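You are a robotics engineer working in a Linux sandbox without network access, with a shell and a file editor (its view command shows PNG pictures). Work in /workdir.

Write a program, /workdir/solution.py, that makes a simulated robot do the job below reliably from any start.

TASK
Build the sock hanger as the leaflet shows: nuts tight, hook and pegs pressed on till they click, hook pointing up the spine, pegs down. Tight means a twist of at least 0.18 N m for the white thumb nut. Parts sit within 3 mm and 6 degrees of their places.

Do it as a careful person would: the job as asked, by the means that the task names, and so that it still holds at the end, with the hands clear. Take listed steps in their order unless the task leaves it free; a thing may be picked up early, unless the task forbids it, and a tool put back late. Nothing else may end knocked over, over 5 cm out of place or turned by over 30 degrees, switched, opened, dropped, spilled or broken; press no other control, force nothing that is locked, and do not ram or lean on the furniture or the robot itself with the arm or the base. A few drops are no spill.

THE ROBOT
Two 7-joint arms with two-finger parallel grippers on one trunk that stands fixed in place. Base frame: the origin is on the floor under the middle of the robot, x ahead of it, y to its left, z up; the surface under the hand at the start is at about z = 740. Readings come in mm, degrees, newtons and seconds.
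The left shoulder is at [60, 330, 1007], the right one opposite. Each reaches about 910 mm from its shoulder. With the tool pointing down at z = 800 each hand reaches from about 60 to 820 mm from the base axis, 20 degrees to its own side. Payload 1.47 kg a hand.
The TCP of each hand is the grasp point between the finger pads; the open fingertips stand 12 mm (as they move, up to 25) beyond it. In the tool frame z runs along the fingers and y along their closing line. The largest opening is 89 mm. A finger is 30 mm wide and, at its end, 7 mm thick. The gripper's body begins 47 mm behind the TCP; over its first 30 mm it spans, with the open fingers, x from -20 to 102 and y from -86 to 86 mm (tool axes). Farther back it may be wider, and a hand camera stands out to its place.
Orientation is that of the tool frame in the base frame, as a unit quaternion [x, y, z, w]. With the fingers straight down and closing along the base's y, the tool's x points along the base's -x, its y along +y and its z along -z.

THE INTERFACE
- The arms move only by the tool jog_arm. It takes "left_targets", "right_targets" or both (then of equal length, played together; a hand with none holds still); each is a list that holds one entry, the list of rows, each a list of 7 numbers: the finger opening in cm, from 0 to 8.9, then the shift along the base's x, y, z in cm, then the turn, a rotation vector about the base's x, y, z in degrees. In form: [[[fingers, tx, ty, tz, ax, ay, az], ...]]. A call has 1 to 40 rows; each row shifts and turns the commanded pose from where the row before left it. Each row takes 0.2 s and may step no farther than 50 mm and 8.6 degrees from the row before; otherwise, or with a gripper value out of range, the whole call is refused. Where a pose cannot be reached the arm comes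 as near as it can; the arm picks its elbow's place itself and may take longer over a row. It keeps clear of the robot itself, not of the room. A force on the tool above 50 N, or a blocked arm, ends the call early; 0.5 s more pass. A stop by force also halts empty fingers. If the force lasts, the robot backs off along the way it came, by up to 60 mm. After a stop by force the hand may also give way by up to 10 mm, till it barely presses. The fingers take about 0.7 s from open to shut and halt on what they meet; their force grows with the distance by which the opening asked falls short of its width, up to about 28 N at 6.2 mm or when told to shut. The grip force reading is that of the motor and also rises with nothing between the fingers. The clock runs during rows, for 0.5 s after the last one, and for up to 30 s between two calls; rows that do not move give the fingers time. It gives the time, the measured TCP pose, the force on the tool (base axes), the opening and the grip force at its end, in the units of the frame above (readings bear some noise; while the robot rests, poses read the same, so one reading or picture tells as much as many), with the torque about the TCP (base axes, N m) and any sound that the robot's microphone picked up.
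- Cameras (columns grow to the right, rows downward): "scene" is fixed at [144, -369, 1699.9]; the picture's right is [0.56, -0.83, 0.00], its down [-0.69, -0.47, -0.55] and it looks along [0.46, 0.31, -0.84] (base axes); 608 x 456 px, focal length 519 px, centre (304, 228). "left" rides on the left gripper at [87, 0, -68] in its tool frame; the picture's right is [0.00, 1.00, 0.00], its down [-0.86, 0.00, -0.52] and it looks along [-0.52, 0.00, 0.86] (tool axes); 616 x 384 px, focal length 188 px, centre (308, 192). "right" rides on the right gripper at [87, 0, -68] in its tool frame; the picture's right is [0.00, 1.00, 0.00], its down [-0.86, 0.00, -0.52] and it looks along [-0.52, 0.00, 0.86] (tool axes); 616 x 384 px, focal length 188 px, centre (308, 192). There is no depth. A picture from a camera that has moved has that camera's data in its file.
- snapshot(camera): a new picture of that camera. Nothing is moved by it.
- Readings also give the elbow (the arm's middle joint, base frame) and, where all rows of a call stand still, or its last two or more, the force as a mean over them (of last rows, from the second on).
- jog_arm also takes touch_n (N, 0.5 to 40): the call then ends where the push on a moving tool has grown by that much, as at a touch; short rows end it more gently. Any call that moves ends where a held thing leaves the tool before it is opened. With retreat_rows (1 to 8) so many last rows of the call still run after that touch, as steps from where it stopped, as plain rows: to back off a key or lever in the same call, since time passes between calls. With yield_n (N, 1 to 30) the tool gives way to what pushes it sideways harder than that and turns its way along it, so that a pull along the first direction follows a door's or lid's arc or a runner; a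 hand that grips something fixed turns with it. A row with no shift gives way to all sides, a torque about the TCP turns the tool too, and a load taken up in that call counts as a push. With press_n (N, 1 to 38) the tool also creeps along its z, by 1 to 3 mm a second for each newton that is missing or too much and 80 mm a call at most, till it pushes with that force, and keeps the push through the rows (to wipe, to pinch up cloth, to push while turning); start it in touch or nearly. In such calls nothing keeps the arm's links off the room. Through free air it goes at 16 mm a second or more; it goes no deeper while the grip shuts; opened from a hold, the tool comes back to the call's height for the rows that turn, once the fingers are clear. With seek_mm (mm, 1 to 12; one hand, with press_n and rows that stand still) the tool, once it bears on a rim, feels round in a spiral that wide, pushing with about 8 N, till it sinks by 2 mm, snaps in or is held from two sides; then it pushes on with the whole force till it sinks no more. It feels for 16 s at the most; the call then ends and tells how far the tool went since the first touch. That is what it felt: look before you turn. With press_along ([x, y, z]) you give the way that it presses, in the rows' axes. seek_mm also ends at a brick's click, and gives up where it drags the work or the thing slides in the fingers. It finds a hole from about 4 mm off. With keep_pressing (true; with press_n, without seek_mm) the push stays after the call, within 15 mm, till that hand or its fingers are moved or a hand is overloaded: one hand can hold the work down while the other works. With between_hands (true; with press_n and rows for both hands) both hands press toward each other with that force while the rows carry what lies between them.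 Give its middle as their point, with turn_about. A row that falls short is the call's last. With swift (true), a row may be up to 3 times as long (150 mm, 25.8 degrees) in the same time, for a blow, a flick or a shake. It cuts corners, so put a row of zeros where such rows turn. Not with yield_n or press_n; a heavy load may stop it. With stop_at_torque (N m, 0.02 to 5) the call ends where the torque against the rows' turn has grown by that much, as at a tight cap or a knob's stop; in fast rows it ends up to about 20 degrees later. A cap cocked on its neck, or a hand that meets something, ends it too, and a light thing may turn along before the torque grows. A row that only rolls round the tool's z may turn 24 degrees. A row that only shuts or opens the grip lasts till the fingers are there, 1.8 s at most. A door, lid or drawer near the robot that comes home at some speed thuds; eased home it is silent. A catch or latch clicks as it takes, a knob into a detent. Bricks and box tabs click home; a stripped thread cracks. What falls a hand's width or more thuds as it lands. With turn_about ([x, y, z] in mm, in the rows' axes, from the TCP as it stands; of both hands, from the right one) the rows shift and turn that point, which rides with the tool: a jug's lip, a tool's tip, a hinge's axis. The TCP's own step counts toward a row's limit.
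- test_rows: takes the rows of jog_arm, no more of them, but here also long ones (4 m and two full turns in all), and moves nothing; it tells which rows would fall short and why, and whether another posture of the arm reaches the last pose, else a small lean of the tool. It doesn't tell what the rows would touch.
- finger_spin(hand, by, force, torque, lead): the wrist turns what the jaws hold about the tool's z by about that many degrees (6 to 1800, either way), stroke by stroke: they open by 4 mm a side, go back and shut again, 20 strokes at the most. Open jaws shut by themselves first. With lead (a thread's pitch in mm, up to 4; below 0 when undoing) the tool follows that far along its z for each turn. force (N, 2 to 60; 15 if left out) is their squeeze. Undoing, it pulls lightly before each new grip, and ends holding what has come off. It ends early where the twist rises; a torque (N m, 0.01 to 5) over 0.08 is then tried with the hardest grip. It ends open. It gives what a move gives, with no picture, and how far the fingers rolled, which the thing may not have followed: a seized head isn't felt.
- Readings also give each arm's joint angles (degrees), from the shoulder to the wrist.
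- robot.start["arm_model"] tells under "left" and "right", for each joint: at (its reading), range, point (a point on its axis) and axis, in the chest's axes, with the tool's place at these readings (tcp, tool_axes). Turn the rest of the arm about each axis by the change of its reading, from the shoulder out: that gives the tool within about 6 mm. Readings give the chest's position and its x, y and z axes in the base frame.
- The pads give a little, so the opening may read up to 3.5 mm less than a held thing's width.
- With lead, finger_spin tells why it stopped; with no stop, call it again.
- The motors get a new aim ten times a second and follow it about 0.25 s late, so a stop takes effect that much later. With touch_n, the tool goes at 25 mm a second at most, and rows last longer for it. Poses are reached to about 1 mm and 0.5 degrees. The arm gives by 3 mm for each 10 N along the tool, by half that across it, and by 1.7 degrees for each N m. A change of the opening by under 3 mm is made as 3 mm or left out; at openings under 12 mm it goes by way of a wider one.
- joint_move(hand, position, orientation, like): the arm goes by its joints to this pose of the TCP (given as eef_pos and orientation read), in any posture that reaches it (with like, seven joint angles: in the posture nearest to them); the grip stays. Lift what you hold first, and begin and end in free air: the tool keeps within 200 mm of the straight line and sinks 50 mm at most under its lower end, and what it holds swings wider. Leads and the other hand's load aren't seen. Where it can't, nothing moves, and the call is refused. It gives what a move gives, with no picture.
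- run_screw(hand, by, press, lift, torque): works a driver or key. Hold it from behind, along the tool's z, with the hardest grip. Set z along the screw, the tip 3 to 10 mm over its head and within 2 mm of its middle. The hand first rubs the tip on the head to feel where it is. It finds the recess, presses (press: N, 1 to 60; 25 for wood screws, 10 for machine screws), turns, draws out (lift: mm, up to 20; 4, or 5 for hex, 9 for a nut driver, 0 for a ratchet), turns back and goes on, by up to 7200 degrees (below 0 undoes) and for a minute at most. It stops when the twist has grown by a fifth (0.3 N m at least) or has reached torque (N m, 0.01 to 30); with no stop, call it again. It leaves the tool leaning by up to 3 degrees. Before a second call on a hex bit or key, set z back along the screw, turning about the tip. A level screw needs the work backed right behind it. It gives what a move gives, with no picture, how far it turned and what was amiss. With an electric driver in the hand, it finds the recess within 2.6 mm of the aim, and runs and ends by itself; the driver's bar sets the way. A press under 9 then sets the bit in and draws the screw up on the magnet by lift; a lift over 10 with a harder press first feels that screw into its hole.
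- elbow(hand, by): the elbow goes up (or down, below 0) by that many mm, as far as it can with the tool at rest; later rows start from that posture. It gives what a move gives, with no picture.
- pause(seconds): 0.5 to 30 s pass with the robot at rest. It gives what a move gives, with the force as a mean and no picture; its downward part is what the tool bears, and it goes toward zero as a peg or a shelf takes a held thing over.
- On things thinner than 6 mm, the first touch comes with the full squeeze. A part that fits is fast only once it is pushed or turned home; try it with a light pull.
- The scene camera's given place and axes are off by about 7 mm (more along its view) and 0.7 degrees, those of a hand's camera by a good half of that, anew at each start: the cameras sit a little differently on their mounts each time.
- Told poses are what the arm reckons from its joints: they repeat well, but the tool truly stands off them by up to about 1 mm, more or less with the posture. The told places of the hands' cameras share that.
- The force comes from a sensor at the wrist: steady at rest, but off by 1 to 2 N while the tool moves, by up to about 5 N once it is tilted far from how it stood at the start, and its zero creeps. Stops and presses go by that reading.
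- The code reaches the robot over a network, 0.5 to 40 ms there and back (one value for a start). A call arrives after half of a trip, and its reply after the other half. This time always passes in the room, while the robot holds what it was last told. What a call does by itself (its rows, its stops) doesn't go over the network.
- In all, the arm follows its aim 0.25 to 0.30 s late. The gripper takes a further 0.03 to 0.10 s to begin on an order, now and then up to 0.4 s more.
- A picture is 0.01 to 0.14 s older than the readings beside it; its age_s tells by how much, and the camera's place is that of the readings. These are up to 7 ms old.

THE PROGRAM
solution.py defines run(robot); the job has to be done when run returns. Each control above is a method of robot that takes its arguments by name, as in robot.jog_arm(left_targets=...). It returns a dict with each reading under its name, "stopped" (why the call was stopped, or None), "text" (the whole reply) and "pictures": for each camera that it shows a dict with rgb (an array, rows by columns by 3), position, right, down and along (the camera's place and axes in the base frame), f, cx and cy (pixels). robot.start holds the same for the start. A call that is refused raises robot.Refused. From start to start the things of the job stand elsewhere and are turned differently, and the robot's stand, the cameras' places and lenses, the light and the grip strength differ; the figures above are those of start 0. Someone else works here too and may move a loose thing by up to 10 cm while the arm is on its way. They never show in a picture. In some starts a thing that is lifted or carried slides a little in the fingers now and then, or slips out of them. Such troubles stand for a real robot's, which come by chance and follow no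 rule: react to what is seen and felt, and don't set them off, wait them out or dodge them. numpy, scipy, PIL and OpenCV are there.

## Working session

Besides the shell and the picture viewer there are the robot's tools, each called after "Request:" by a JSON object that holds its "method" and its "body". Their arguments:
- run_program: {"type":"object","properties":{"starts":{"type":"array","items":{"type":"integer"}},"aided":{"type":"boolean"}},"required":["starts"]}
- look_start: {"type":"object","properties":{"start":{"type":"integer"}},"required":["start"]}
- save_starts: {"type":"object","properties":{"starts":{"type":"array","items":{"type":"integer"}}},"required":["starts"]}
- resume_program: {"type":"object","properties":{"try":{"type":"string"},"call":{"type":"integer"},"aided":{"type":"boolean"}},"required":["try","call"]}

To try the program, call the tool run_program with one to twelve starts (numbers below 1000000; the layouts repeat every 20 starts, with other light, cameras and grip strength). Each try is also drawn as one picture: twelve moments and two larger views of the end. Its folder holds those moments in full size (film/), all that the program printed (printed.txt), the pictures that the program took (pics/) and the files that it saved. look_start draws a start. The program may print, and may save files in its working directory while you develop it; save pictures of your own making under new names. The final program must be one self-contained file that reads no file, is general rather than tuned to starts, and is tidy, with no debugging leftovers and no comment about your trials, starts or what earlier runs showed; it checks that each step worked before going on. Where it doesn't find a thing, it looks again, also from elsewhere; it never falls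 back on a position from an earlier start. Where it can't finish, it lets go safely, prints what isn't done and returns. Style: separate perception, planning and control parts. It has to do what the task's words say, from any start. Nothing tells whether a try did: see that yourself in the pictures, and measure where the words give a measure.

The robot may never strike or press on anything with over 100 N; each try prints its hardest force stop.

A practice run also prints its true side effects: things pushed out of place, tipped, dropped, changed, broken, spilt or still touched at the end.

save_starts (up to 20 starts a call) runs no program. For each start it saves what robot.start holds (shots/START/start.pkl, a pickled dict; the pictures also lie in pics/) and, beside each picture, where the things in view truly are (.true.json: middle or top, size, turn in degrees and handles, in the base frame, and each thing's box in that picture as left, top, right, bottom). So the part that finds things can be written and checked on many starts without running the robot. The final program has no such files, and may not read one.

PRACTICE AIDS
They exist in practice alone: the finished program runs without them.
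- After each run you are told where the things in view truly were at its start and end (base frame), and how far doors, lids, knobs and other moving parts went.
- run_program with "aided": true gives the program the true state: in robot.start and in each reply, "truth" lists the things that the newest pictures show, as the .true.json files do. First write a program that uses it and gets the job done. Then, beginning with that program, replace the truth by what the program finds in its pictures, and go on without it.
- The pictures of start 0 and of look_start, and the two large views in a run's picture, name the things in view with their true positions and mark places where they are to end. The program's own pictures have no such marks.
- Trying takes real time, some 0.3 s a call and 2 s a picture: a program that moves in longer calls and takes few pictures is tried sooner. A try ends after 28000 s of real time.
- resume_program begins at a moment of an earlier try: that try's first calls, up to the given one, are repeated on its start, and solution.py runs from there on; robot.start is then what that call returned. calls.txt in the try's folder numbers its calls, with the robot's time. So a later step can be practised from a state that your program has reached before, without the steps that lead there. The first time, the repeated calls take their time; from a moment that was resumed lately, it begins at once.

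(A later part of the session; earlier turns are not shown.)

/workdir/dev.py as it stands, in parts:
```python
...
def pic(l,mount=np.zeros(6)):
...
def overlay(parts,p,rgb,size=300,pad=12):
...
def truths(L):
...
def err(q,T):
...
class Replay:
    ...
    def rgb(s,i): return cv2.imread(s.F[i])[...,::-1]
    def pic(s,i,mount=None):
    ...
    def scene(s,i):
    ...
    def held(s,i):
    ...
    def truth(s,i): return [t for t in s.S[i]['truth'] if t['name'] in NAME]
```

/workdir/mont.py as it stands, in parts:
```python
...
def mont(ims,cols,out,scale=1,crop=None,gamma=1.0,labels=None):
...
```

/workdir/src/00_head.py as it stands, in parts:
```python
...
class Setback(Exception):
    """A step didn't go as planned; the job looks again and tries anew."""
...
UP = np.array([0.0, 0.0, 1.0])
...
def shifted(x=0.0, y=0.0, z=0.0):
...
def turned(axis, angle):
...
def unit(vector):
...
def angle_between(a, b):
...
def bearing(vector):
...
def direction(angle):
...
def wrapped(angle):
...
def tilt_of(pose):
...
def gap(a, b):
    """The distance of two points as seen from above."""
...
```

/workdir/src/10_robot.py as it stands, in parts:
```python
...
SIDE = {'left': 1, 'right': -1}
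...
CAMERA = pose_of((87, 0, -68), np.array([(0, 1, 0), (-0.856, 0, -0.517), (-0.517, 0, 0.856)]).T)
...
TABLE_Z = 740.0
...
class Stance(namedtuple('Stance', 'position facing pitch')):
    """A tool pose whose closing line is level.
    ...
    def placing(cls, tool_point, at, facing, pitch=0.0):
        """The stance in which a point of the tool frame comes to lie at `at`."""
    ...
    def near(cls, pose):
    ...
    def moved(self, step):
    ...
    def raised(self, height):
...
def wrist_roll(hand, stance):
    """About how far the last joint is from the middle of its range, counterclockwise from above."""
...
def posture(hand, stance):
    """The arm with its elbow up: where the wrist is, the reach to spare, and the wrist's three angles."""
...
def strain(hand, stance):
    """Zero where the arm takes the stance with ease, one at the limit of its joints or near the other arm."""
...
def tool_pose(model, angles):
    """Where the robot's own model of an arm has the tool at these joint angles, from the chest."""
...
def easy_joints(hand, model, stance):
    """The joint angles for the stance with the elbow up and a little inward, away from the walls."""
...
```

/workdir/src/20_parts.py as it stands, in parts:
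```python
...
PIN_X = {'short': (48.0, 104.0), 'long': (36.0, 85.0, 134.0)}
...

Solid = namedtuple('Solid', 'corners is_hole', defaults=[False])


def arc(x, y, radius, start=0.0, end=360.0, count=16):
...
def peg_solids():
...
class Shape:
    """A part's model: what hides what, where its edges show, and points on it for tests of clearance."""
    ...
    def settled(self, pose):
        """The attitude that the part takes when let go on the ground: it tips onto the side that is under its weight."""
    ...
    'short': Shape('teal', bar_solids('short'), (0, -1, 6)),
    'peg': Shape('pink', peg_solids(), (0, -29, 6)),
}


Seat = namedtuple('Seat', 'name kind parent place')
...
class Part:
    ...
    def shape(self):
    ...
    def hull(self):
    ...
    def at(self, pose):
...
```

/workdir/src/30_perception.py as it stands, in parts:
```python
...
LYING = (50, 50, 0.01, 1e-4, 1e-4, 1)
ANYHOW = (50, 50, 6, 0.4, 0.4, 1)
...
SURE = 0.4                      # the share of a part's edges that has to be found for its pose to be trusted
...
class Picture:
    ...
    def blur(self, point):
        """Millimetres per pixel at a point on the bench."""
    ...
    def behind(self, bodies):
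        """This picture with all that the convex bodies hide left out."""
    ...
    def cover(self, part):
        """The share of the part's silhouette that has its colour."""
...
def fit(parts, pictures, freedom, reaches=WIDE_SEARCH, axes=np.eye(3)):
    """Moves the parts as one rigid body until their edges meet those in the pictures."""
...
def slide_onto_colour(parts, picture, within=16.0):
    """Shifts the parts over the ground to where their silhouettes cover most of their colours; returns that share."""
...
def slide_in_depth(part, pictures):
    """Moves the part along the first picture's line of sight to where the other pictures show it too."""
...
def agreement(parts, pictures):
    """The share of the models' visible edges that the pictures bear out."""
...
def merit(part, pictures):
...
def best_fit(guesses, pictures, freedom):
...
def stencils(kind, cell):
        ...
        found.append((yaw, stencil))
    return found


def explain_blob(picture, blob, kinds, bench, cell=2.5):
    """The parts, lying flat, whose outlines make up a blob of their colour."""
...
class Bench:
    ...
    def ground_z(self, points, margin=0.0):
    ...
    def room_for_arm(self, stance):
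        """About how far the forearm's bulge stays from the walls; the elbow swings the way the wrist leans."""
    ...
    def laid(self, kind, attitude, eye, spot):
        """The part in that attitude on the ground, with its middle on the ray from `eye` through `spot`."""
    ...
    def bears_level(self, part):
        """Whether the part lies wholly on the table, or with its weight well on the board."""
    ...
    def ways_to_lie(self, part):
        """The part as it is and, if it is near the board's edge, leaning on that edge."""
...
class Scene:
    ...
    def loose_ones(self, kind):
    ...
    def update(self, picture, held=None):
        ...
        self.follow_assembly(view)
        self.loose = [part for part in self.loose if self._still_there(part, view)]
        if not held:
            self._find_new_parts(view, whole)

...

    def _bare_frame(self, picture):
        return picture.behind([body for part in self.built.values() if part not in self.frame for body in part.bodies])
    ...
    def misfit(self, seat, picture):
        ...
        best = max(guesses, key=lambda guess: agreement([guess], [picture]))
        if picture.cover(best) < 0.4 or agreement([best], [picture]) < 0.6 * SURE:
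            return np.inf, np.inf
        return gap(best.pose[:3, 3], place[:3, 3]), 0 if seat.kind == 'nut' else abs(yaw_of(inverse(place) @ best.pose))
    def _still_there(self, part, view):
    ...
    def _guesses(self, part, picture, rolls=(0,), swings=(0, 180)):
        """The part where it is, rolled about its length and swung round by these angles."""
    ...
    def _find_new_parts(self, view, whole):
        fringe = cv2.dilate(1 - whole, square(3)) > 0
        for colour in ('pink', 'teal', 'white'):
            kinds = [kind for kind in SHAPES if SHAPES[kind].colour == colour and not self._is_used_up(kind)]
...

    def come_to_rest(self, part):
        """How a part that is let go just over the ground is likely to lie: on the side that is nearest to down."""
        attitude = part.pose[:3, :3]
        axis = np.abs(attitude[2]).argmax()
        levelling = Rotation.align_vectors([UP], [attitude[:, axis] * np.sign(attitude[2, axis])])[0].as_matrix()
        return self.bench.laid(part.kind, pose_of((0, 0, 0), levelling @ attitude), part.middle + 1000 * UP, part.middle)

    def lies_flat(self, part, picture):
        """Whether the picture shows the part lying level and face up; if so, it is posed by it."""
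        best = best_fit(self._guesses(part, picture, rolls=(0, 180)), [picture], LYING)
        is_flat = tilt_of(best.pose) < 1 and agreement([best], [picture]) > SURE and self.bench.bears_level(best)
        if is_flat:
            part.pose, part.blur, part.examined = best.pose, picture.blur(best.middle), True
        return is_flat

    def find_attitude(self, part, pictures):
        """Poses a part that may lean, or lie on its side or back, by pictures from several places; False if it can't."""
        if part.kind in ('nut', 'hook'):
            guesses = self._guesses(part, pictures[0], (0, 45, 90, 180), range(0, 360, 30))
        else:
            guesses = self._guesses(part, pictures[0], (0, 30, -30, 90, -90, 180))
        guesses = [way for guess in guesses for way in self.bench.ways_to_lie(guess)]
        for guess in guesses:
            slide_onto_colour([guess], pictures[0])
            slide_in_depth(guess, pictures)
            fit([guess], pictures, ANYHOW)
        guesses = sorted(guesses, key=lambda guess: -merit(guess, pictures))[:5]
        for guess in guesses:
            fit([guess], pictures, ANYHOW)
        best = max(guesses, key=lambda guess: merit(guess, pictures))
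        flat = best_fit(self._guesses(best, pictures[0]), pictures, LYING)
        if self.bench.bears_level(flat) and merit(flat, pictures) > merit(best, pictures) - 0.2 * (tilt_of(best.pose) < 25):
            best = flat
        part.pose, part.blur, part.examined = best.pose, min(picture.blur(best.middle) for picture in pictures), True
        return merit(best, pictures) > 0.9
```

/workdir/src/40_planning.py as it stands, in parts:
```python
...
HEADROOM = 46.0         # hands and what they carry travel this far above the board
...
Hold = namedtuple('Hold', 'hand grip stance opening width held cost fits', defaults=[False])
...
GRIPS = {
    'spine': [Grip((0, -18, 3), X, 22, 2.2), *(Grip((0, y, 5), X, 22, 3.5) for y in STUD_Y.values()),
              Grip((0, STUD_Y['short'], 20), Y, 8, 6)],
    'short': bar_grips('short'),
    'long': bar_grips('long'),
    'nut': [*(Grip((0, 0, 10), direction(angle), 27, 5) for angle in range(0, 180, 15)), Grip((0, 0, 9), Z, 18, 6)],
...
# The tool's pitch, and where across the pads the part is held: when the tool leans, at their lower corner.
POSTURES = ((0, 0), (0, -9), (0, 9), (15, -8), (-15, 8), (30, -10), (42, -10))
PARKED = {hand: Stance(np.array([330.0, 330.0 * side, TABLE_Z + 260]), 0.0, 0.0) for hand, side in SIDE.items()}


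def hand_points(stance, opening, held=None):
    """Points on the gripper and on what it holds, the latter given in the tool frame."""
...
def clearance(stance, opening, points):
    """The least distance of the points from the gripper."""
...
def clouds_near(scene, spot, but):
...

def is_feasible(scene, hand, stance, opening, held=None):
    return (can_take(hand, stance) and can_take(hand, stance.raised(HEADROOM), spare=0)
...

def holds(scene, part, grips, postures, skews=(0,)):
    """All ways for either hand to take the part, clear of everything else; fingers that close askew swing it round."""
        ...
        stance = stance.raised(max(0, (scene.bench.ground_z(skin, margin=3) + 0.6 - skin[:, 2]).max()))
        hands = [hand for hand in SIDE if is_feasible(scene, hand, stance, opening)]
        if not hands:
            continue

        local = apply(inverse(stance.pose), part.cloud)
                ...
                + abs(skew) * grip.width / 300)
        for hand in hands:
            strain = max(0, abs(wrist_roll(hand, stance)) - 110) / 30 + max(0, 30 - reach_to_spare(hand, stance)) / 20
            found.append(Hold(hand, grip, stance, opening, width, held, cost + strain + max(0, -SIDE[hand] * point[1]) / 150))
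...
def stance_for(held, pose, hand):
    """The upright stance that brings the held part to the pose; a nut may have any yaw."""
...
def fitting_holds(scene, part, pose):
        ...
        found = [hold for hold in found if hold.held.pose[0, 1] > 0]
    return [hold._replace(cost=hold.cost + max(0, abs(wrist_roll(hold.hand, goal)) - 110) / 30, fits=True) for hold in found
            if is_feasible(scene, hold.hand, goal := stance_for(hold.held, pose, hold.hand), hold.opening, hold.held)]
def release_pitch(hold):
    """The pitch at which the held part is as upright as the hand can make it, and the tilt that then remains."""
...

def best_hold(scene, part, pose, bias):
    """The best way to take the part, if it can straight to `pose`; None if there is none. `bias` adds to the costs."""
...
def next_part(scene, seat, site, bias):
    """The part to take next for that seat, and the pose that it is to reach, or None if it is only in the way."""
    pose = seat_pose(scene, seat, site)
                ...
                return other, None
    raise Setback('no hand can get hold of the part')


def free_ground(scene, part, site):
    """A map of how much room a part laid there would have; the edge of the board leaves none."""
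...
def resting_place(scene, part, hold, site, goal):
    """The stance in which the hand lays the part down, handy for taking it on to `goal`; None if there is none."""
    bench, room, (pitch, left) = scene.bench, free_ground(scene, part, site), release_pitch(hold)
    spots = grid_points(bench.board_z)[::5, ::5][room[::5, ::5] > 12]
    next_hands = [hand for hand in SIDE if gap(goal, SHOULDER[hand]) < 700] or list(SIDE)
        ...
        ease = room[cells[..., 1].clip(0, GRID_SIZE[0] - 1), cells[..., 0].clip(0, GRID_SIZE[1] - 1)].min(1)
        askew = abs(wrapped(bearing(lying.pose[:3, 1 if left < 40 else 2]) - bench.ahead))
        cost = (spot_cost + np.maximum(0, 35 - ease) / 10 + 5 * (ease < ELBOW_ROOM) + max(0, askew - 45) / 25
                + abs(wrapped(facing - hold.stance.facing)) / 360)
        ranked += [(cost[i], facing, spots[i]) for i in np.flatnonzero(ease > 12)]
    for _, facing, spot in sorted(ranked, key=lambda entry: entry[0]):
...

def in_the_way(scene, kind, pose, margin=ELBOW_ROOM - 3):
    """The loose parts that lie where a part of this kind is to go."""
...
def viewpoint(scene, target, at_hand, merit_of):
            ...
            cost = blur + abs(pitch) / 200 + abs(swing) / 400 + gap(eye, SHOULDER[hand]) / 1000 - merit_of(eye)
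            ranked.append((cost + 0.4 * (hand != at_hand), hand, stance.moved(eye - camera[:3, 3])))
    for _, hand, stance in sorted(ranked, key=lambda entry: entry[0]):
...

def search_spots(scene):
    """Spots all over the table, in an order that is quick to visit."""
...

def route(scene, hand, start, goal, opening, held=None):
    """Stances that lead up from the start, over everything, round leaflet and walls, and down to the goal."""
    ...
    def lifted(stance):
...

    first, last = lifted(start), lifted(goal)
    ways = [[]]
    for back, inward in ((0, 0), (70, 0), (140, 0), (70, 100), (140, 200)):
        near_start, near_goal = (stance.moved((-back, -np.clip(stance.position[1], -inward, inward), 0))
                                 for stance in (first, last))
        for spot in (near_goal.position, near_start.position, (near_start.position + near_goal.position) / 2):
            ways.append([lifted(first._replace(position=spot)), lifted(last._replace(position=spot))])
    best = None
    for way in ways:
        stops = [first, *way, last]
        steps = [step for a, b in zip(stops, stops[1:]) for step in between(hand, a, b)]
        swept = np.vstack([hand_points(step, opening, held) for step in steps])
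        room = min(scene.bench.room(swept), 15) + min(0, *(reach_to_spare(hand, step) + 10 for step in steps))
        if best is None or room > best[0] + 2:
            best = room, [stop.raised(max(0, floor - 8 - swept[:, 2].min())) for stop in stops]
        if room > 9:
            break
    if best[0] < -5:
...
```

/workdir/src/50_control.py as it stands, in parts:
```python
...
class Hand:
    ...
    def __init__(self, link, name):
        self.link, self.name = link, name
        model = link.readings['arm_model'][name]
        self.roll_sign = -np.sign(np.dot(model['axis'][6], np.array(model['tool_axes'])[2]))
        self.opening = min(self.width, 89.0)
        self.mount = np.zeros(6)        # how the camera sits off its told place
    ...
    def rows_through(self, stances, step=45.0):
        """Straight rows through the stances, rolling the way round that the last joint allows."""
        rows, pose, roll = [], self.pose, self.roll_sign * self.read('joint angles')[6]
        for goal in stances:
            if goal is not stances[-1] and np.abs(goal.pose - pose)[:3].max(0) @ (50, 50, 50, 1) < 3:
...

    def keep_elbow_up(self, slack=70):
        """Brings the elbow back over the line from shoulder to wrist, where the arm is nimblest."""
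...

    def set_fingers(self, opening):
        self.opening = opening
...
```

```bash
cd /workdir && cp -r src src_016 && python3 - <<'EOF'
def sub(s,a,b):
    assert s.count(a)==1,(s.count(a),a)
    return s.replace(a,b)
def between(s,a,b,new):
    i=s.index(a); j=s.index(b,i) if b else len(s)
    return s[:i]+new+s[j:]

# ---------------- planning
p='src/40_planning.py'; s=open(p).read()
s=sub(s,"""POSTURES = ((0, 0), (0, -9), (0, 9), (15, -8), (-15, 8), (30, -10), (42, -10))
PARKED = {hand: Stance(np.array([330.0, 330.0 * side, TABLE_Z + 260]), 0.0, 0.0) for hand, side in SIDE.items()}
""","""LEANS = ((0, 0), (0, -9), (0, 9), (15, -8), (-15, 8), (30, -10), (-30, 10), (42, -10))
PARKED = {hand: Stance(np.array([330.0, 300.0 * side, TABLE_Z + 260]), 0.0, 0.0) for hand, side in SIDE.items()}
CLEARING = {hand: Stance(np.array([400.0, 150.0 * side, TABLE_Z + 310]), 0.0, 0.0) for hand, side in SIDE.items()}


def cheapest(candidates, surcharge):
    \"\"\"Of (cost, choice) pairs the choice that costs least with its surcharge; None if all of those are endless.\"\"\"
    least, best = np.inf, None
    for cost, choice in sorted(candidates, key=lambda candidate: candidate[0]):
        if cost >= least:
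            break
        if (total := cost + surcharge(choice)) < least:
            least, best = total, choice
    return best
""")
s=s.replace('POSTURES','LEANS').replace('postures','leans')
s=between(s,"def is_feasible","def holds",'''def effort(scene, hand, stance):
    """Like the arm's strain, but also one where the forearm is about to touch a wall."""
    return max(strain(hand, stance), (48 - scene.bench.room_for_arm(stance)) / 38)


def hardship(scene, hand, stance, opening, held=None):
    """What it costs the hand to work in that stance; endless if it can't."""
    worst = effort(scene, hand, stance)
    if worst < 1 and strain(hand, stance.raised(HEADROOM)) < 1.4:
        if scene.bench.room(hand_points(stance, opening, held)) > 10:
            return 1.5 * worst
    return np.inf


def is_feasible(scene, hand, stance, opening):
    return hardship(scene, hand, stance, opening) < np.inf


''')
s=sub(s,"""        hands = [hand for hand in SIDE if is_feasible(scene, hand, stance, opening)]
        if not hands:
            continue
""","""        hardships = {hand: cost for hand in SIDE if (cost := hardship(scene, hand, stance, opening)) < np.inf}
        if not hardships:
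            continue
""")
s=between(s,"        for hand in hands:\n            strain =","    return found\n\n\ndef seat_pose","""        found += [Hold(hand, grip, stance, opening, width, held, cost + extra + max(0, -SIDE[hand] * point[1]) / 150)
                  for hand, extra in hardships.items()]
""")
s=between(s,"    return [hold._replace(cost=hold.cost + max(0, abs(wrist_roll","def best_hold",'''    extras = [hardship(scene, hold.hand, stance_for(hold.held, pose, hold.hand), hold.opening, hold.held) for hold in found]
    return [hold._replace(cost=hold.cost + extra, fits=True) for hold, extra in zip(found, extras) if extra < np.inf]


def release(hold):
    """The pitch at which to let go of the held part so that it ends most nearly face up."""
    up, options = hold.held.pose[:3, 2], []
    upright = float(np.clip(bearing((-up[2], up[0])), -25, 60))
    is_face_up = tilt_of(hold.stance.pose @ hold.held.pose) < 3
    for pitch in (upright,) if is_face_up else (hold.stance.pitch, upright, -25, 60, 75):
        stance = Stance((0, 0, 0), 0, pitch)
        part = hold.held.at(stance.pose @ hold.held.pose)
        rest = part.shape.settled(part.pose)
        drop = max(0, part.hull[:, 2].min() - hand_points(stance, hold.grip.width)[:, 2].min())
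        cost = (tilt_of(rest) / 10 + angle_between(rest[2, :3], part.pose[2, :3]) / 20 + drop / 3
                + abs(pitch - hold.stance.pitch) / 200 + max(0, pitch - 60) / 10)
        options.append(Release(cost, pitch, tilt_of(rest)))
    return min(options)


def moving_holds(scene, part):
    """The holds with which the part can be laid elsewhere; those that turn it face up cost least."""
    grips = GRIPS[part.kind]
    return [hold._replace(cost=hold.cost + release(hold).cost + hold.grip.width / 100)
            for hold in holds(scene, part, grips, LEANS) or holds(scene, part, grips, LEANS, (18, -18, 32, -32))]


''')
s=sub(s,"defaults=[False])\n","defaults=[False])\nRelease = namedtuple('Release', 'cost pitch tilt')\n")
s=sub(s,'''    """The part to take next for that seat, and the pose that it is to reach, or None if it is only in the way."""''',
'''    """The part to take next for that seat, if any, and the pose that it is to reach: None if it is only in the way."""''')
s=sub(s,"    raise Setback('no hand can get hold of the part')\n","    return None, None\n")
s=sub(s,"    bench, room, (pitch, left) = scene.bench, free_ground(scene, part, site), release_pitch(hold)\n","    bench, room, (_, pitch, tilt) = scene.bench, free_ground(scene, part, site), release(hold)\n")
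s=sub(s,"1 if left < 40 else 2]","2 if 40 < tilt < 140 else 1]")
s=between(s,"        ranked += [(cost[i], facing, spots[i])","def in_the_way",'''        lowest = hand_points(Stance((0, 0, 0), facing, pitch), hold.grip.width, hold.held)[:, 2].min()
        places = (spots - lying.middle) * (1, 1, 0) + UP * (bench.ground_z(spots) - lowest)[:, None]
        ranked += [(cost[i], Stance(places[i], facing, pitch)) for i in np.flatnonzero(ease > 12)]

    def surcharge(stance):
        cost = hardship(scene, hold.hand, stance, hold.opening, hold.held)
        is_free = cost < np.inf and clearance(stance, hold.opening, clouds_near(scene, stance.position, but=part)) > 6
        return 1.5 * cost if is_free else np.inf

    return cheapest(ranked, surcharge)


''')
s=between(s,"            ranked.append((cost + 0.4 * (hand != at_hand)","def search_spots",'''            ranked.append((cost + 0.4 * (hand != at_hand), (hand, stance.moved(eye - camera[:3, 3]))))
    best = cheapest(ranked, lambda choice: hardship(scene, *choice, opening=10))
    if best is None:
        raise Setback('no camera gets near enough')
    return best


def side_views(part):
    """Two merits of a camera's place: for looking at the part aslant from one of its long sides, and from the other."""
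    middle, length = part.middle, bearing(part.pose[:3, 0 if part.kind in PIN_X else 1])
    return [lambda eye, across=direction(length + side): 3 * min(unit(eye - middle) @ across, 0.7) for side in (-90, 90)]


def survey_stances(hand):
    return [Stance.placing(CAMERA[:3, 3], (x, y * SIDE[hand], TABLE_Z + 350), 0.0, pitch)
            for x, y, pitch in ((470, 285, 25), (470, 100, 25), (650, 100, 30), (650, 285, 30))]


''')
s=between(s,"    first, last = lifted(start), lifted(goal)",None,'''    first, last = lifted(start), lifted(goal)
    bearable = max(0.7, effort(scene, hand, first), effort(scene, hand, last)) + 0.1
    best = None
    for way in detours(first, last):
        stops = [first, *map(lifted, way), last]
        steps = [step for a, b in zip(stops, stops[1:]) for step in between(hand, a, b)]
        swept = np.vstack([hand_points(step, opening, held) for step in steps])
        room = min(scene.bench.room(swept), 12)
        score = room - 20 * max(0, max(effort(scene, hand, step) for step in steps) - bearable)
        if best is None or score > best[0] + 2:
            best = score, room, [stop.raised(max(0, floor - 8 - swept[:, 2].min())) for stop in stops]
        if best[0] > 9:
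            break
    if best[1] < -5:
        raise Setback('there is no free way')
    return best[2] + [goal]
''')
s=sub(s,"def route(",'''def detours(first, last):
    """Ways from one stance to another, as the stops in between: straight, or turning upright at a spot nearer by."""
    yield []
    for back, inward in ((0, 0), (70, 0), (140, 0), (70, 100), (140, 200)):
        ends = [stance.position - (back, np.clip(stance.position[1], -inward, inward), 0) for stance in (last, first)]
        for spot in (*ends, np.mean(ends, axis=0)):
            arrival, departure = first._replace(position=spot), last._replace(position=spot)
            yield [arrival, departure]
            yield [arrival._replace(pitch=0), departure._replace(pitch=0)]


def route(''')
open(p,'w').write(s)

# ---------------- control
p='src/50_control.py'; s=open(p).read()
s=sub(s,"""        model = link.readings['arm_model'][name]
        self.roll_sign = -np.sign(np.dot(model['axis'][6], np.array(model['tool_axes'])[2]))
""","""        self.model = link.readings['arm_model'][name]
""")
s=sub(s,"""        rows, pose, roll = [], self.pose, self.roll_sign * self.read('joint angles')[6]
""","""        rows, pose = [], self.pose
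        roll_by_pitch = wrapped(posture(self.name, self.stance).roll - wrist_roll(self.name, self.stance))
        roll = SIDE[self.name] * self.read('joint angles')[6] - roll_by_pitch
""")
s=between(s,"    def keep_elbow_up","    def set_fingers",'''    def drift(self):
        """How far the joints are from their easy angles, and how far the tool would stray on their way there."""
        now, easy = self.read('joint angles'), easy_joints(self.name, self.model, self.stance)
        way = np.array([tool_pose(self.model, angles)[:3, 3] for angles in np.linspace(now, easy, 7)])
        return np.abs(easy - now)[2:].max(), np.linalg.norm(way - way[0], axis=1).max()

    def swing_to(self, stance):
        """Goes by the joints into the arm's easy posture."""
        if stopped := self.link.call('joint_move', hand=self.name, position=stance.position.tolist(),
                                     orientation=Rotation.from_matrix(stance.pose[:3, :3]).as_quat().tolist(),
                                     like=easy_joints(self.name, self.model, stance).tolist()):
            raise Setback(f'the {self.name} arm was {stopped}')

''')
open(p,'w').write(s)

# ---------------- perception
p='src/30_perception.py'; s=open(p).read()
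s=sub(s,"""        self.loose = [part for part in self.loose if self._still_there(part, view)]
""","""        apart = {colour: self._without_built(view, colour) for colour in COLOURS}
        self.loose = [part for part in self.loose if self._still_there(part, apart[part.shape.colour])]
""")
s=sub(s,"for colour in ('pink', 'teal', 'white'):","for colour in COLOURS:")
s=sub(s,"    def _bare_frame(self",'''    def _without_built(self, picture, colour):
        return picture.behind([body for part in self.built.values() if part.shape.colour == colour for body in part.bodies])

    def _bare_frame(self''')
s=sub(s,"""        if picture.cover(best) < 0.4 or agreement([best], [picture]) < 0.6 * SURE:
""","""        if agreement([best], [picture]) < (0.6 * SURE if picture.cover(best) > 0.4 else SURE):
""")
s=between(s,"    def come_to_rest",None,'''    def come_to_rest(self, part):
        """How a part that is let go just over the ground is likely to lie."""
        return self.bench.laid(part.kind, part.shape.settled(part.pose), part.middle + 1000 * UP, part.middle)

    def lies_flat(self, part, picture):
        """Whether the picture shows the part lying level and face up; if so, it is posed by it."""
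        picture = self._without_built(picture, part.shape.colour)
        best = best_fit(self._guesses(part, picture, rolls=(0, 180)), [picture], LYING)
        is_flat = tilt_of(best.pose) < 1 and agreement([best], [picture]) > SURE and self.bench.bears_level(best)
        if is_flat:
            part.pose, part.blur, part.examined = best.pose, picture.blur(best.middle), True
        return is_flat

    def _likeliest(self, guesses, pictures):
        """The guesses, the best first; away from the board's edge a part has to lie as it can by itself."""
        def doubt(guess):
            unsteady = angle_between(guess.shape.settled(guess.pose)[2, :3], guess.pose[2, :3])
            return min(unsteady / 100, 0.2) * self.bench.bears_level(guess) - merit(guess, pictures)
        return sorted(guesses, key=doubt)

    def _best_attitude(self, part, pictures):
        if part.kind in ('nut', 'hook'):
            guesses = self._guesses(part, pictures[0], (0, 45, 90, 180), range(0, 360, 30))
        else:
            guesses = self._guesses(part, pictures[0], (0, 30, -30, 90, -90, 180))
        guesses = [way for guess in guesses for way in self.bench.ways_to_lie(guess)]
        for guess in guesses:
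            slide_onto_colour([guess], pictures[0])
            slide_in_depth(guess, pictures)
            fit([guess], pictures, ANYHOW)
        guesses = self._likeliest(guesses, pictures)[:5]
        for guess in guesses:
            fit([guess], pictures, ANYHOW)
        return self._likeliest(guesses, pictures)[0]

    def find_attitude(self, part, pictures):
        """Poses a part that may lean, or lie on its side or back, by pictures from several places; False if it can't."""
        pictures = [self._without_built(picture, part.shape.colour) for picture in pictures]
        best = self._best_attitude(part, pictures)
        if gap(best.middle, part.middle) > 6:
            best = self._likeliest([best, self._best_attitude(best, pictures)], pictures)[0]
        flat = best_fit(self._guesses(best, pictures[0], rolls=(0, 180)), pictures, LYING)
        is_alike = angle_between(flat.pose[:3, 2], best.pose[:3, 2]) < 25
        if self.bench.bears_level(flat) and merit(flat, pictures) > merit(best, pictures) - 0.2 * is_alike:
            best = flat
        part.pose, part.blur, part.examined = best.pose, min(picture.blur(best.middle) for picture in pictures), True
        return merit(best, pictures) > (0.7 if part.kind == 'nut' else 0.9)
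''')
open(p,'w').write(s)
p='src/20_parts.py'; s=open(p).read()
s=sub(s,"""Shape('pink', peg_solids(), (0, -29, 6)),
}

""","""Shape('pink', peg_solids(), (0, -29, 6)),
}
COLOURS = ('pink', 'teal', 'white')
""")
open(p,'w').write(s)
EOF
cat > t12.py <<'EOF'
from dev import *
import re,sys
# replays every find_attitude of the logged runs
ims=[]
for d in sys.argv[1:]:
    R=Replay(d); L=open(R.d+'/trace.txt').read().split('\n'); pics=[]
    for l in L:
        if m:=re.search(r'picture (\d+)',l): pics.append(int(m[1]))
        if m:=re.search(r'= find_attitude \( <(\w+) \[(.*?)\] y(\S+) t(\d+)>.*merit(.*)',l):
            ids=pics[-3:]; sc=R.scene(ids[1]); c=np.array(eval(m[2]))
            q=min(sc.loose_ones(m[1]),key=lambda q:gap(q.middle,c),default=None)
            if q is None: print(d,ids,'none'); continue
            P=[R.pic(i) for i in ids]; t=time.time()
            ok=sc.find_attitude(q,P); e=err(q,truths([R.S[i] for i in ids]))
            Pm=[sc._without_built(p,q.shape.colour) for p in P]
            print(d,ids,m[1],'old',m[4],m[5],'new',ok,'%.2f'%merit(q,Pm),e.round(1),'%.1fs'%(time.time()-t),'' if abs(e[4]-e[5])<12 and np.abs(e[:3]).max()<4 else 'XXX',flush=True)
EOF
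(python3 t12.py 016_start10 > v/o1.txt 2>&1 &  python3 t12.py 016_start15 016_start13 > v/o2.txt 2>&1; wait); cat v/o1.txt v/o2.txt
```

```text
016_start10 [18, 19, 20] short old 14 1.49 new True 1.49 [-0.2  0.4 -0.6  0.4 14.2 14. ] 11.2s 
016_start10 [31, 32, 33] nut old 3 1.24 new True 1.48 [ 0.2  0.8 -0.4  0.   2.6  0. ] 2.0s 
016_start10 [36, 37, 38] nut old 0 1.13 new True 1.30 [ 0.3  0.7 -0.3  0.   0.   0. ] 1.9s 
016_start10 [39, 40, 41] nut old 49 1.11 new True 1.12 [ -0.2  -0.2   3.4   0.  179.8   0. ] 3.7s XXX
016_start10 [48, 49, 50] nut old 41 0.90 new True 1.15 [ -0.3   0.6  -0.3   0.  180.  180. ] 1.7s 
016_start10 [53, 54, 55] nut old 42 0.71 new True 1.28 [  0.2   0.8  -0.3   0.  180.  180. ] 1.8s 
016_start10 [58, 59, 60] nut old 37 0.85 new True 1.30 [ -0.4   0.9  -3.1   0.    6.9 180. ] 1.8s XXX
016_start10 [63, 64, 65] nut old 45 0.89 new True 1.22 [ -0.6   0.5  -3.1   0.    4.7 180. ] 1.8s XXX
016_start10 [68, 69, 70] nut old 0 0.79 new True 1.15 [ -0.7   0.7  -0.3   0.  180.  180. ] 1.7s 
016_start10 [73, 74, 75] nut old 59 0.76 new True 1.27 [ -0.4   0.8  -3.1   0.    7.6 180. ] 3.3s XXX
016_start10 [78, 79, 80] nut old 46 0.82 new True 1.16 [ -0.6   0.7  -0.3   0.  180.  180. ] 3.2s 
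016_start10 [83, 84, 85] nut old 44 0.77 new True 1.15 [ -0.6   0.5  -0.3   0.  180.  180. ] 1.7s 
016_start10 [88, 89, 90] nut old 38 0.78 new True 1.21 [ -0.5   0.8  -2.9   0.   10.1 180. ] 1.7s XXX
016_start10 [93, 94, 95] nut old 83 0.90 new True 1.24 [ -1.1   0.7  -0.3   0.  180.  180. ] 1.6s 
016_start10 [135, 136, 137] nut old 87 1.05 new True 1.43 [ 0.1  1.2 -0.6  0.  90.4 90. ] 1.7s 
016_start10 [139, 140, 141] nut old 46 0.52 new True 1.30 [-0.5  0.3 -0.3  0.   0.   0. ] 3.3s 
016_start10 [176, 177, 178] peg old 87 1.58 new True 1.64 [ -0.8   0.2  -0.6 -91.2  86.9  90. ] 1.5s 
016_start15 [20, 21, 22] short old 1 1.56 new True 1.56 [ 0.1 -1.   0.6 -0.3  0.9  0. ] 11.2s 
016_start15 [29, 30, 31] nut old 6 1.20 new True 1.42 [ 0.  -1.4  0.1  0.   1.9  0. ] 2.7s 
016_start15 [42, 43, 44] nut old 43 0.98 new True 1.01 [ -0.7  -1.8   0.6   0.  180.  180. ] 1.9s 
016_start15 [47, 48, 49] nut old 48 1.08 new True 1.14 [ -0.2  -0.9   0.6   0.  180.  180. ] 1.8s 
016_start15 [51, 52, 53] nut old 43 1.03 new True 0.96 [  1.   -0.8   7.5   0.    5.3 180. ] 3.4s XXX
016_start15 [55, 56, 57] nut old 46 1.01 new True 1.32 [  0.1  -1.9  -2.3   0.    7.5 180. ] 1.7s XXX
016_start15 [58, 59, 60] nut old 39 1.04 new True 1.24 [ -3.5   6.2  -9.9   0.   21.  180. ] 1.7s XXX
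016_start15 [62, 63, 64] nut old 51 0.93 new True 0.93 [ -0.3  -4.5   4.1   0.  178.6 180. ] 1.7s XXX
016_start13 [55, 56, 57] peg old 1 1.71 new True 1.72 [-0.8 -1.   0.  -0.3  0.3  0. ] 1.6s 
016_start13 [63, 64, 65] peg old 10 1.71 new True 1.71 [ 0.6  0.2 -0.2  0.5 10.  10. ] 0.9s 
016_start13 [76, 77, 78] peg old 180 1.51 new True 1.47 [  0.3  -0.6  -1.6 179.5 180.  180. ] 1.0s 
016_start13 [89, 90, 91] peg old 179 1.50 new True 1.37 [   0.1   -0.4   -1.6 -179.9  180.   180. ] 0.9s 
016_start13 [94, 95, 96] peg old 180 1.54 new True 1.52 [  0.1  -0.4  -1.6 179.5 180.  180. ] 0.9s 
016_start13 [99, 100, 101] peg old 179 1.48 new True 1.44 [ -0.6  -0.4  -1.6 179.6 180.  180. ] 0.9s 
016_start13 [104, 105, 106] peg old 180 1.50 new True 1.48 [   0.2    0.3   -1.6 -179.8  180.   180. ] 0.9s 
016_start13 [108, 109, 110] peg old 0 0.89 new True 1.56 [  0.4  -0.1  -1.6 179.9 180.  180. ] 1.7s 
016_start13 [115, 116, 117] peg old 179 1.50 new True 1.44 [  0.3   0.2  -1.6 179.4 180.  180. ] 1.0s 
016_start13 [120, 121, 122] peg old 180 1.54 new True 1.48 [  -0.5    0.1   -1.6 -179.7  180.   180. ] 1.0s 
016_start13 [124, 125, 126] peg old 179 1.48 new True 1.53 [ -0.3  -0.8  -1.6 179.5 180.  180. ] 1.7s 
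016_start13 [129, 130, 131] peg old 179 1.51 new True 1.48 [  0.    0.1  -1.6 179.6 180.  180. ] 1.0s 
016_start13 [133, 134, 135] peg old 5 0.94 new False 0.87 [ -15.     5.6   -0.8 -164.     0.   180. ] 1.7s XXX
016_start13 [136, 137, 138] peg old 32 0.90 new True 0.93 [  -4.1    0.2   -2.  -160.9   87.2  180. ] 0.9s XXX
016_start13 [140, 141, 142] peg old 179 1.48 new True 1.44 [  0.2   0.2  -1.6 179.6 180.  180. ] 0.9s 
016_start13 [144, 145, 146] peg old 178 1.37 new True 1.36 [  -0.4   -0.3   -1.6 -179.9  180.   180. ] 1.6s 
016_start13 [149, 150, 151] peg old 179 1.52 new True 1.49 [  -0.6   -0.3   -1.6 -179.7  180.   180. ] 0.9s 
016_start13 [154, 155, 156] peg old 179 1.53 new True 1.50 [  0.3   0.1  -1.6 179.5 180.  180. ] 0.9s 
016_start13 [160, 161, 162] peg old 179 1.55 new True 1.52 [ -0.6  -0.3  -1.6 179.5 180.  180. ] 0.9s 
016_start13 [165, 166, 167] peg old 180 1.52 new True 1.43 [ -0.5  -0.1  -1.6 179.8 180.  180. ] 0.9s 
016_start13 [169, 170, 171] peg old 178 1.54 new True 1.56 [  -0.5   -0.3   -1.6 -179.6  180.   180. ] 1.6s 
016_start13 [174, 175, 176] peg old 179 1.52 new True 1.37 [   0.1   -0.3   -1.6 -179.9  180.   180. ] 1.0s 
016_start13 [179, 180, 181] peg old 180 1.55 new True 1.50 [  -0.3   -0.3   -1.6 -179.9  180.   180. ] 1.0s 
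016_start13 [183, 184, 185] peg old 26 1.02 new True 1.56 [  -0.4   -0.2   -1.6 -179.8  180.   180. ] 1.7s 
016_start13 [188, 189, 190] peg old 180 1.58 new True 1.58 [  -0.4   -0.5   -1.6 -179.7  180.   180. ] 0.9s 
016_start13 [192, 193, 194] peg old 0 1.24 new True 1.62 [  0.1   0.1  -1.6 179.4 180.  180. ] 1.7s 
```

```bash
cd /workdir && python3 - <<'EOF'
def sub(s,a,b):
    assert s.count(a)==1,(s.count(a),a)
    return s.replace(a,b)
def between(s,a,b,new):
    i=s.index(a); j=s.index(b,i) if b else len(s)
    return s[:i]+new+s[j:]
p='src/30_perception.py'; s=open(p).read()
s=between(s,"    def _likeliest","    def _best_attitude",'''    def _credit(self, guess, pictures):
        """The guess's merit, less what it floats or sinks and, away from the board's edge, what it is off balance."""
        afloat = abs((guess.hull[:, 2] - self.bench.ground_z(guess.hull)).min()) * self.bench.bears_level(guess)
        unsteady = angle_between(guess.shape.settled(guess.pose)[2, :3], guess.pose[2, :3]) * self.bench.bears_level(guess)
        return merit(guess, pictures) - np.clip((afloat - 1) / 8, 0, 0.3) - min(unsteady / 100, 0.2)

''')
s=sub(s,"guesses = self._likeliest(guesses, pictures)[:5]","guesses = sorted(guesses, key=lambda guess: -self._credit(guess, pictures))[:5]")
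s=sub(s,"return self._likeliest(guesses, pictures)[0]","return max(guesses, key=lambda guess: self._credit(guess, pictures))")
s=sub(s,"best = self._likeliest([best, self._best_attitude(best, pictures)], pictures)[0]","best = max(best, self._best_attitude(best, pictures), key=lambda guess: self._credit(guess, pictures))")
s=sub(s,"> merit(best, pictures) - 0.2 * is_alike","> self._credit(best, pictures) - 0.2 * is_alike")
open(p,'w').write(s)
EOF
cat > t13.py <<'EOF'
from dev import *
import re,sys
# every examine of a nut in the logged runs: single view margins, and three views
for d in sys.argv[1:]:
    R=Replay(d); L=open(R.d+'/trace.txt').read().split('\n'); pics=[]
    for l in L:
        if m:=re.search(r'picture (\d+)',l): pics.append(int(m[1]))
        if m:=re.search(r'> examine \( <(nut) \[(.*?)\]',l):
            i=pics[-1]; sc=R.scene(i); c=np.array(eval(m[2])); q=min(sc.loose_ones('nut'),key=lambda q:gap(q.middle,c))
            T=[t for t in R.truth(i) if 'nut' in t['name']]
            if not T: continue
            t=min(T,key=lambda t:gap(t['centre'],c)); q.pose=shifted(*(c-q.middle))@q.pose
            p=sc._without_built(R.pic(i),'white'); out=[]
            for roll in (0,180):
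                g=best_fit(sc._guesses(q,p,(roll,),(0,)),[p],LYING); out+=[agreement([g],[p]),merit(g,[p])]
            print(d,i,'true tilt',t['tilt'],'blur %.2f'%p.blur(q.middle),np.round(out,2),'flat' if sc.lies_flat(q,R.pic(i)) else '-')
        if m:=re.search(r'= find_attitude \( <(nut) \[(.*?)\] y(\S+) t(\d+)>.*merit(.*)',l):
            ids=pics[-3:]; sc=R.scene(ids[1]); c=np.array(eval(m[2]))
            q=min(sc.loose_ones(m[1]),key=lambda q:gap(q.middle,c),default=None)
            if q is None: print(d,ids,'none'); continue
            P=[R.pic(i) for i in ids]; t=time.time()
            ok=sc.find_attitude(q,P); e=err(q,truths([R.S[i] for i in ids]))
            Pm=[sc._without_built(p,q.shape.colour) for p in P]
            ms=[merit(best_fit(sc._guesses(q,Pm[0],(roll,),(0,)),Pm,LYING),Pm) for roll in (0,180)]
            print('      3 views',ids,ok,'%.2f'%merit(q,Pm),e.round(1),np.round(ms,2),'' if abs(e[4]-e[5])<12 and np.abs(e[:3]).max()<4 else 'XXX',flush=True)
EOF
(python3 t13.py 016_start10 016_start2 016_start6 016_start11 > v/o1.txt 2>&1 &  python3 t13.py 016_start15 016_start13 016_start19 016_start14 016_start17 016_start9 015_start0 015_start3 > v/o2.txt 2>&1; wait); cat v/o1.txt v/o2.txt
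```

```text
016_start10 31 true tilt 0 blur 0.97 [0.74 1.65 0.34 1.24] -
      3 views [31, 32, 33] True 1.48 [ 0.2  0.8 -0.4  0.   2.6  0. ] [1.39 0.91] 
016_start10 34 true tilt 0 blur 0.97 [0.7  1.42 0.29 1.01] -
016_start10 36 true tilt 0 blur 0.97 [0.55 1.32 0.34 1.12] flat
      3 views [36, 37, 38] True 1.28 [ 0.2  0.7 -0.3  0.   0.   0. ] [1.28 0.85] 
016_start10 39 true tilt 0 blur 1.05 [0.28 0.8  0.2  0.71] -
      3 views [39, 40, 41] True 1.03 [-0.7 -2.2  3.2  0.  47.   0. ] [0.67 0.62] XXX
016_start10 42 true tilt 0 blur 1.04 [0.71 1.59 0.34 1.22] flat
016_start10 43 true tilt 0 blur 0.89 [0.68 1.58 0.27 1.18] flat
016_start10 48 true tilt 180 blur 0.96 [0.68 1.41 0.66 1.39] flat
      3 views [48, 49, 50] True 1.11 [ -0.7   0.6  -0.3   0.  180.  180. ] [1.03 1.13] 
016_start10 53 true tilt 180 blur 0.95 [0.71 1.46 0.67 1.41] flat
      3 views [53, 54, 55] True 1.28 [  0.2   0.8  -0.3   0.  180.  180. ] [1.09 1.28] 
016_start10 58 true tilt 180 blur 0.95 [0.7  1.44 0.69 1.42] flat
      3 views [58, 59, 60] True 1.18 [ -0.5   0.9  -0.3   0.  180.  180. ] [1.04 1.18] 
016_start10 63 true tilt 180 blur 0.95 [0.66 1.4  0.68 1.4 ] flat
      3 views [63, 64, 65] True 1.11 [ -1.    0.6  -0.3   0.  180.  180. ] [0.99 1.12] 
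016_start10 68 true tilt 180 blur 0.95 [0.69 1.43 0.69 1.43] -
      3 views [68, 69, 70] True 1.17 [ -0.7   0.8  -0.3   0.  180.  180. ] [1.07 1.15] 
016_start10 73 true tilt 180 blur 0.88 [0.71 1.45 0.67 1.41] flat
      3 views [73, 74, 75] True 1.16 [ -0.7   0.9  -0.3   0.  180.  180. ] [1.04 1.17] 
016_start10 78 true tilt 180 blur 0.88 [0.72 1.47 0.7  1.44] flat
      3 views [78, 79, 80] True 1.17 [ -0.2   0.6  -0.3   0.  180.  180. ] [1.08 1.15] 
016_start10 83 true tilt 180 blur 0.95 [0.67 1.42 0.65 1.39] flat
      3 views [83, 84, 85] True 1.15 [ -0.6   0.5  -0.3   0.  180.  180. ] [0.98 1.15] 
016_start10 88 true tilt 180 blur 0.95 [0.7  1.44 0.68 1.41] flat
      3 views [88, 89, 90] True 1.16 [ -0.9   0.7  -0.3   0.  180.  180. ] [1.   1.19] 
016_start10 93 true tilt 180 blur 0.95 [0.68 1.45 0.67 1.43] flat
      3 views [93, 94, 95] True 1.23 [ -1.1   0.7  -0.3   0.  180.  180. ] [1.06 1.22] 
016_start10 96 true tilt 180 blur 1.05 [0.67 1.15 0.76 1.23] -
016_start10 100 true tilt 90 blur 1.15 [0.13 0.59 0.07 0.53] -
016_start10 105 true tilt 90 blur 1.15 [0.12 0.65 0.11 0.65] -
016_start10 110 true tilt 90 blur 1.13 [0.12 0.75 0.03 0.64] -
016_start10 116 true tilt 90 blur 1.15 [0.13 0.66 0.11 0.63] -
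016_start10 121 true tilt 90 blur 1.15 [0.12 0.55 0.11 0.54] -
016_start10 130 true tilt 90 blur 1.15 [0.08 0.57 0.06 0.53] -
016_start10 135 true tilt 90 blur 0.99 [0.44 1.18 0.23 1.  ] flat
      3 views [135, 136, 137] True 1.43 [ 0.1  1.2 -0.6  0.  90.4 90. ] [0.84 0.79] 
016_start10 138 true tilt 90 blur 0.97 [0.48 1.2  0.25 1.02] flat
016_start10 139 true tilt 0 blur 0.96 [0.72 1.42 0.28 0.99] flat
      3 views [139, 140, 141] True 1.30 [-0.5  0.3 -0.3  0.   0.   0. ] [1.31 0.79] 
016_start10 143 true tilt 0 blur 0.98 [0.73 1.48 0.29 1.05] flat
016_start2 35 true tilt 16 blur 1.04 [0.73 1.6  0.29 1.17] -
      3 views [35, 36, 37] True 1.49 [ 0.5 -0.4  0.1  0.  12.3 16. ] [1.27 0.91] 
016_start2 38 true tilt 16 blur 1.02 [0.67 1.57 0.29 1.21] -
016_start2 39 true tilt 0 blur 1.04 [0.62 1.51 0.21 1.1 ] flat
016_start2 45 true tilt 0 blur 1.02 [0.62 1.51 0.28 1.11] flat
016_start6 23 true tilt 0 blur 0.97 [0.73 1.46 0.25 1.02] flat
016_start6 24 true tilt 0 blur 1.00 [0.66 1.33 0.31 0.99] flat
016_start6 33 true tilt 0 blur 1.00 [0.69 1.27 0.28 0.89] flat
016_start6 38 true tilt 0 blur 1.00 [0.59 1.49 0.27 1.14] flat
016_start11 26 true tilt 0 blur 0.99 [0.65 1.28 0.29 0.94] flat
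016_start11 31 true tilt 49 blur 1.02 [0.38 1.17 0.19 0.99] -
      3 views [31, 32, 33] True 1.44 [-0.4 -1.5 -1.7  0.  49.  49. ] [0.81 0.72] 
016_start11 34 true tilt 49 blur 0.99 [0.28 0.98 0.18 0.86] -
016_start11 35 true tilt 0 blur 0.96 [0.65 1.49 0.27 1.12] flat
016_start15 29 true tilt 0 blur 1.04 [0.69 1.59 0.34 1.25] -
      3 views [29, 30, 31] True 1.42 [ 0.  -1.4  0.1  0.   1.9  0. ] [1.32 0.91] 
016_start15 32 true tilt 0 blur 1.05 [0.69 1.58 0.33 1.24] -
016_start15 33 true tilt 0 blur 1.04 [0.7  1.53 0.3  1.12] flat
016_start15 35 true tilt 0 blur 1.04 [0.75 1.32 0.3  0.87] flat
016_start15 42 true tilt 180 blur 1.02 [0.59 1.25 0.54 1.2 ] flat
      3 views [42, 43, 44] True 1.01 [ -1.1  -1.8   0.6   0.  180.  180. ] [0.78 1.02] 
016_start15 45 true tilt 180 blur 1.02 [0.38 1.18 0.57 1.32] -
016_start15 47 true tilt 180 blur 0.99 [0.68 1.56 0.59 1.43] flat
      3 views [47, 48, 49] True 1.14 [ -0.2  -0.9   0.6   0.  180.  180. ] [0.89 1.12] 
016_start15 50 true tilt 180 blur 0.99 [0.68 1.58 0.6  1.44] flat
016_start15 51 true tilt 180 blur 1.17 [0.29 0.82 0.21 0.74] -
      3 views [51, 52, 53] True 0.97 [ -1.   -1.7   6.3   0.   83.2 180. ] [0.66 0.68] XXX
016_start15 54 true tilt 180 blur 1.11 [0.29 0.81 0.23 0.71] -
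016_start15 55 true tilt 180 blur 1.09 [0.73 1.47 0.72 1.45] flat
      3 views [55, 56, 57] True 1.24 [  0.   -2.5   0.6   0.  180.  180. ] [0.9  1.24] 
016_start15 58 true tilt 180 blur 1.15 [0.28 0.87 0.23 0.81] -
      3 views [58, 59, 60] True 0.93 [  1.1  -1.5   5.4   0.   42.4 180. ] [0.86 0.84] XXX
016_start15 61 true tilt 180 blur 1.06 [0.27 0.85 0.2  0.81] -
016_start15 62 true tilt 180 blur 1.18 [0.28 0.8  0.21 0.73] -
      3 views [62, 63, 64] True 0.90 [ -0.3  -4.4   0.6   0.    0.  180. ] [0.9  0.69] XXX
016_start15 65 true tilt 180 blur 1.10 [0.26 0.84 0.21 0.78] -
016_start15 66 true tilt 180 blur 0.95 [0.33 1.1  0.62 1.35] -
016_start15 68 true tilt 180 blur 1.03 [0.71 1.44 0.69 1.4 ] flat
016_start13 25 true tilt 0 blur 1.07 [0.54 1.44 0.24 1.17] flat
016_start13 26 true tilt 0 blur 1.06 [0.5  1.41 0.21 1.14] flat
016_start13 30 true tilt 0 blur 1.08 [0.6  1.1  0.25 0.75] flat
016_start13 35 true tilt 0 blur 1.08 [0.6  1.48 0.27 1.15] flat
016_start19 33 true tilt 0 blur 0.97 [0.56 1.48 0.2  1.12] flat
016_start19 38 true tilt 14 blur 0.99 [0.63 1.5  0.23 1.12] -
      3 views [38, 39, 40] True 1.41 [-0.9  1.4 -1.1  0.  11.9 14. ] [1.26 0.8 ] 
016_start19 41 true tilt 14 blur 0.99 [0.71 1.59 0.26 1.19] -
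016_start19 42 true tilt 0 blur 0.97 [0.67 1.38 0.28 1.  ] flat
016_start14 31 true tilt 0 blur 1.06 [0.61 1.51 0.29 1.2 ] flat
016_start14 36 true tilt 0 blur 1.06 [0.47 1.33 0.18 1.02] -
      3 views [36, 37, 38] True 1.48 [ 0.8 -0.6 -1.1  0.   5.4  0. ] [1.39 1.01] 
016_start14 39 true tilt 0 blur 1.05 [0.69 1.58 0.32 1.21] -
016_start14 40 true tilt 0 blur 1.05 [0.57 1.21 0.23 0.88] flat
016_start17 27 true tilt 0 blur 0.94 [0.64 1.24 0.23 0.84] flat
016_start17 32 true tilt 0 blur 0.93 [0.54 1.46 0.23 1.14] flat
016_start9 34 true tilt 0 blur 0.97 [0.67 1.58 0.24 1.17] flat
016_start9 39 true tilt 0 blur 0.96 [0.67 1.54 0.27 1.14] flat
015_start0 33 true tilt 0 blur 1.03 [0.69 1.24 0.2  0.77] flat
015_start0 41 true tilt 0 blur 1.03 [0.61 1.51 0.27 1.15] flat
015_start3 34 true tilt 0 blur 0.96 [0.71 1.39 0.29 0.95] flat
015_start3 44 true tilt 0 blur 0.96 [0.71 1.31 0.38 1.  ] flat
015_start3 47 true tilt 0 blur 1.04 [0.49 1.39 0.21 1.12] flat
015_start3 50 true tilt 0 blur 1.04 [0.5  1.42 0.21 1.1 ] flat
```

```bash
cd /workdir && cat > t14.py <<'EOF'
from dev import *
ims=[]
for d,ids in (('016_start10',(39,40,41)),('016_start15',(51,52,53)),('016_start15',(58,59,60)),('016_start15',(62,63,64))):
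    R=Replay(d); sc=R.scene(ids[1])
    for i in ids:
        p=R.pic(i); t=min((t for t in R.truth(i) if 'nut' in t['name'] and t['centre'][2]<768),key=lambda t:gap(t['centre'],p.eye))
        g=Part('nut',shifted(*t['centre'])@turned('y',t['tilt'])@shifted(z=-9))
        q=min(R.scene(i).loose_ones('nut'),key=lambda q:gap(q.middle,t['centre']))
        print(d,i,t['centre'],q.middle,tilt_of(q.pose),Stance.near(R.S[i]['tool']))
        ims.append(overlay([g],p,R.rgb(i),size=260,pad=30))
mont(ims,6,'v/a.png')
EOF
python3 t14.py
```

```text
016_start10 39 [383.0, 165.0, 759.0] [382.99 165.39 758.75] 9.468807791963592e-06 Stance(position=array([383.5, 164.6, 827.4]), facing=80.75548559916913, pitch=0.14843027129917272)
016_start10 40 [383.0, 165.0, 759.0] [380.39 155.55 758.75] 1.045654894575938e-05 Stance(position=array([301.3, 137.1, 824.3]), facing=-28.621121946992574, pitch=-25.073554950732067)
016_start10 41 [383.0, 165.0, 759.0] [382.5  165.45 758.75] 1.585814164606441e-05 Stance(position=array([303.2, 145.5, 823.8]), facing=-27.05051013427415, pitch=-25.104654529031308)
016_start15 51 [545.0, 157.0, 759.0] [555.64 165.19 759.65] 0.0 Stance(position=array([556.2, 165.6, 826.8]), facing=74.79499331469093, pitch=-0.11782002030456312)
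016_start15 52 [545.0, 157.0, 759.0] [544.61 150.3  759.65] 0.0 Stance(position=array([506.9, 221.5, 825.3]), facing=-20.324658464921484, pitch=-24.79152708066342)
016_start15 53 [545.0, 157.0, 759.0] [545.35 154.95 759.65] 1.2074182697257333e-06 Stance(position=array([506.5, 225.7, 825.3]), facing=-19.72963436600611, pitch=-24.768488894952153)
016_start15 58 [550.0, 154.0, 759.0] [549.58 152.11 758.64] 46.30419261297027 Stance(position=array([552.9, 144.1, 825.2]), facing=-72.75462769666711, pitch=0.20392821806707276)
016_start15 59 [550.0, 154.0, 759.0] [548.47 157.52 758.64] 46.304192850643496 Stance(position=array([473.3, 125.7, 824.7]), facing=-19.75401363643134, pitch=-25.037568232142203)
016_start15 60 [550.0, 154.0, 759.0] [548.96 156.19 759.65] 1.4787793334710982e-06 Stance(position=array([473.9, 126.3, 825.3]), facing=-19.47231797312361, pitch=-25.088427648613948)
016_start15 62 [549.0, 153.0, 759.0] [555.11 165.15 759.65] 0.0 Stance(position=array([554.4, 165.6, 828. ]), facing=74.88572799531153, pitch=0.06966482456631062)
016_start15 63 [549.0, 153.0, 759.0] [548.13 147.12 759.65] 2.9575586669421963e-06 Stance(position=array([467.2, 149.9, 824.5]), facing=39.62512906042564, pitch=-25.247090072555373)
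016_start15 64 [549.0, 153.0, 759.0] [548.95 148.04 759.65] 3.52019892386405e-06 Stance(position=array([468.4, 160.7, 825.6]), facing=-50.49693632184082, pitch=-24.730986327997428)
```

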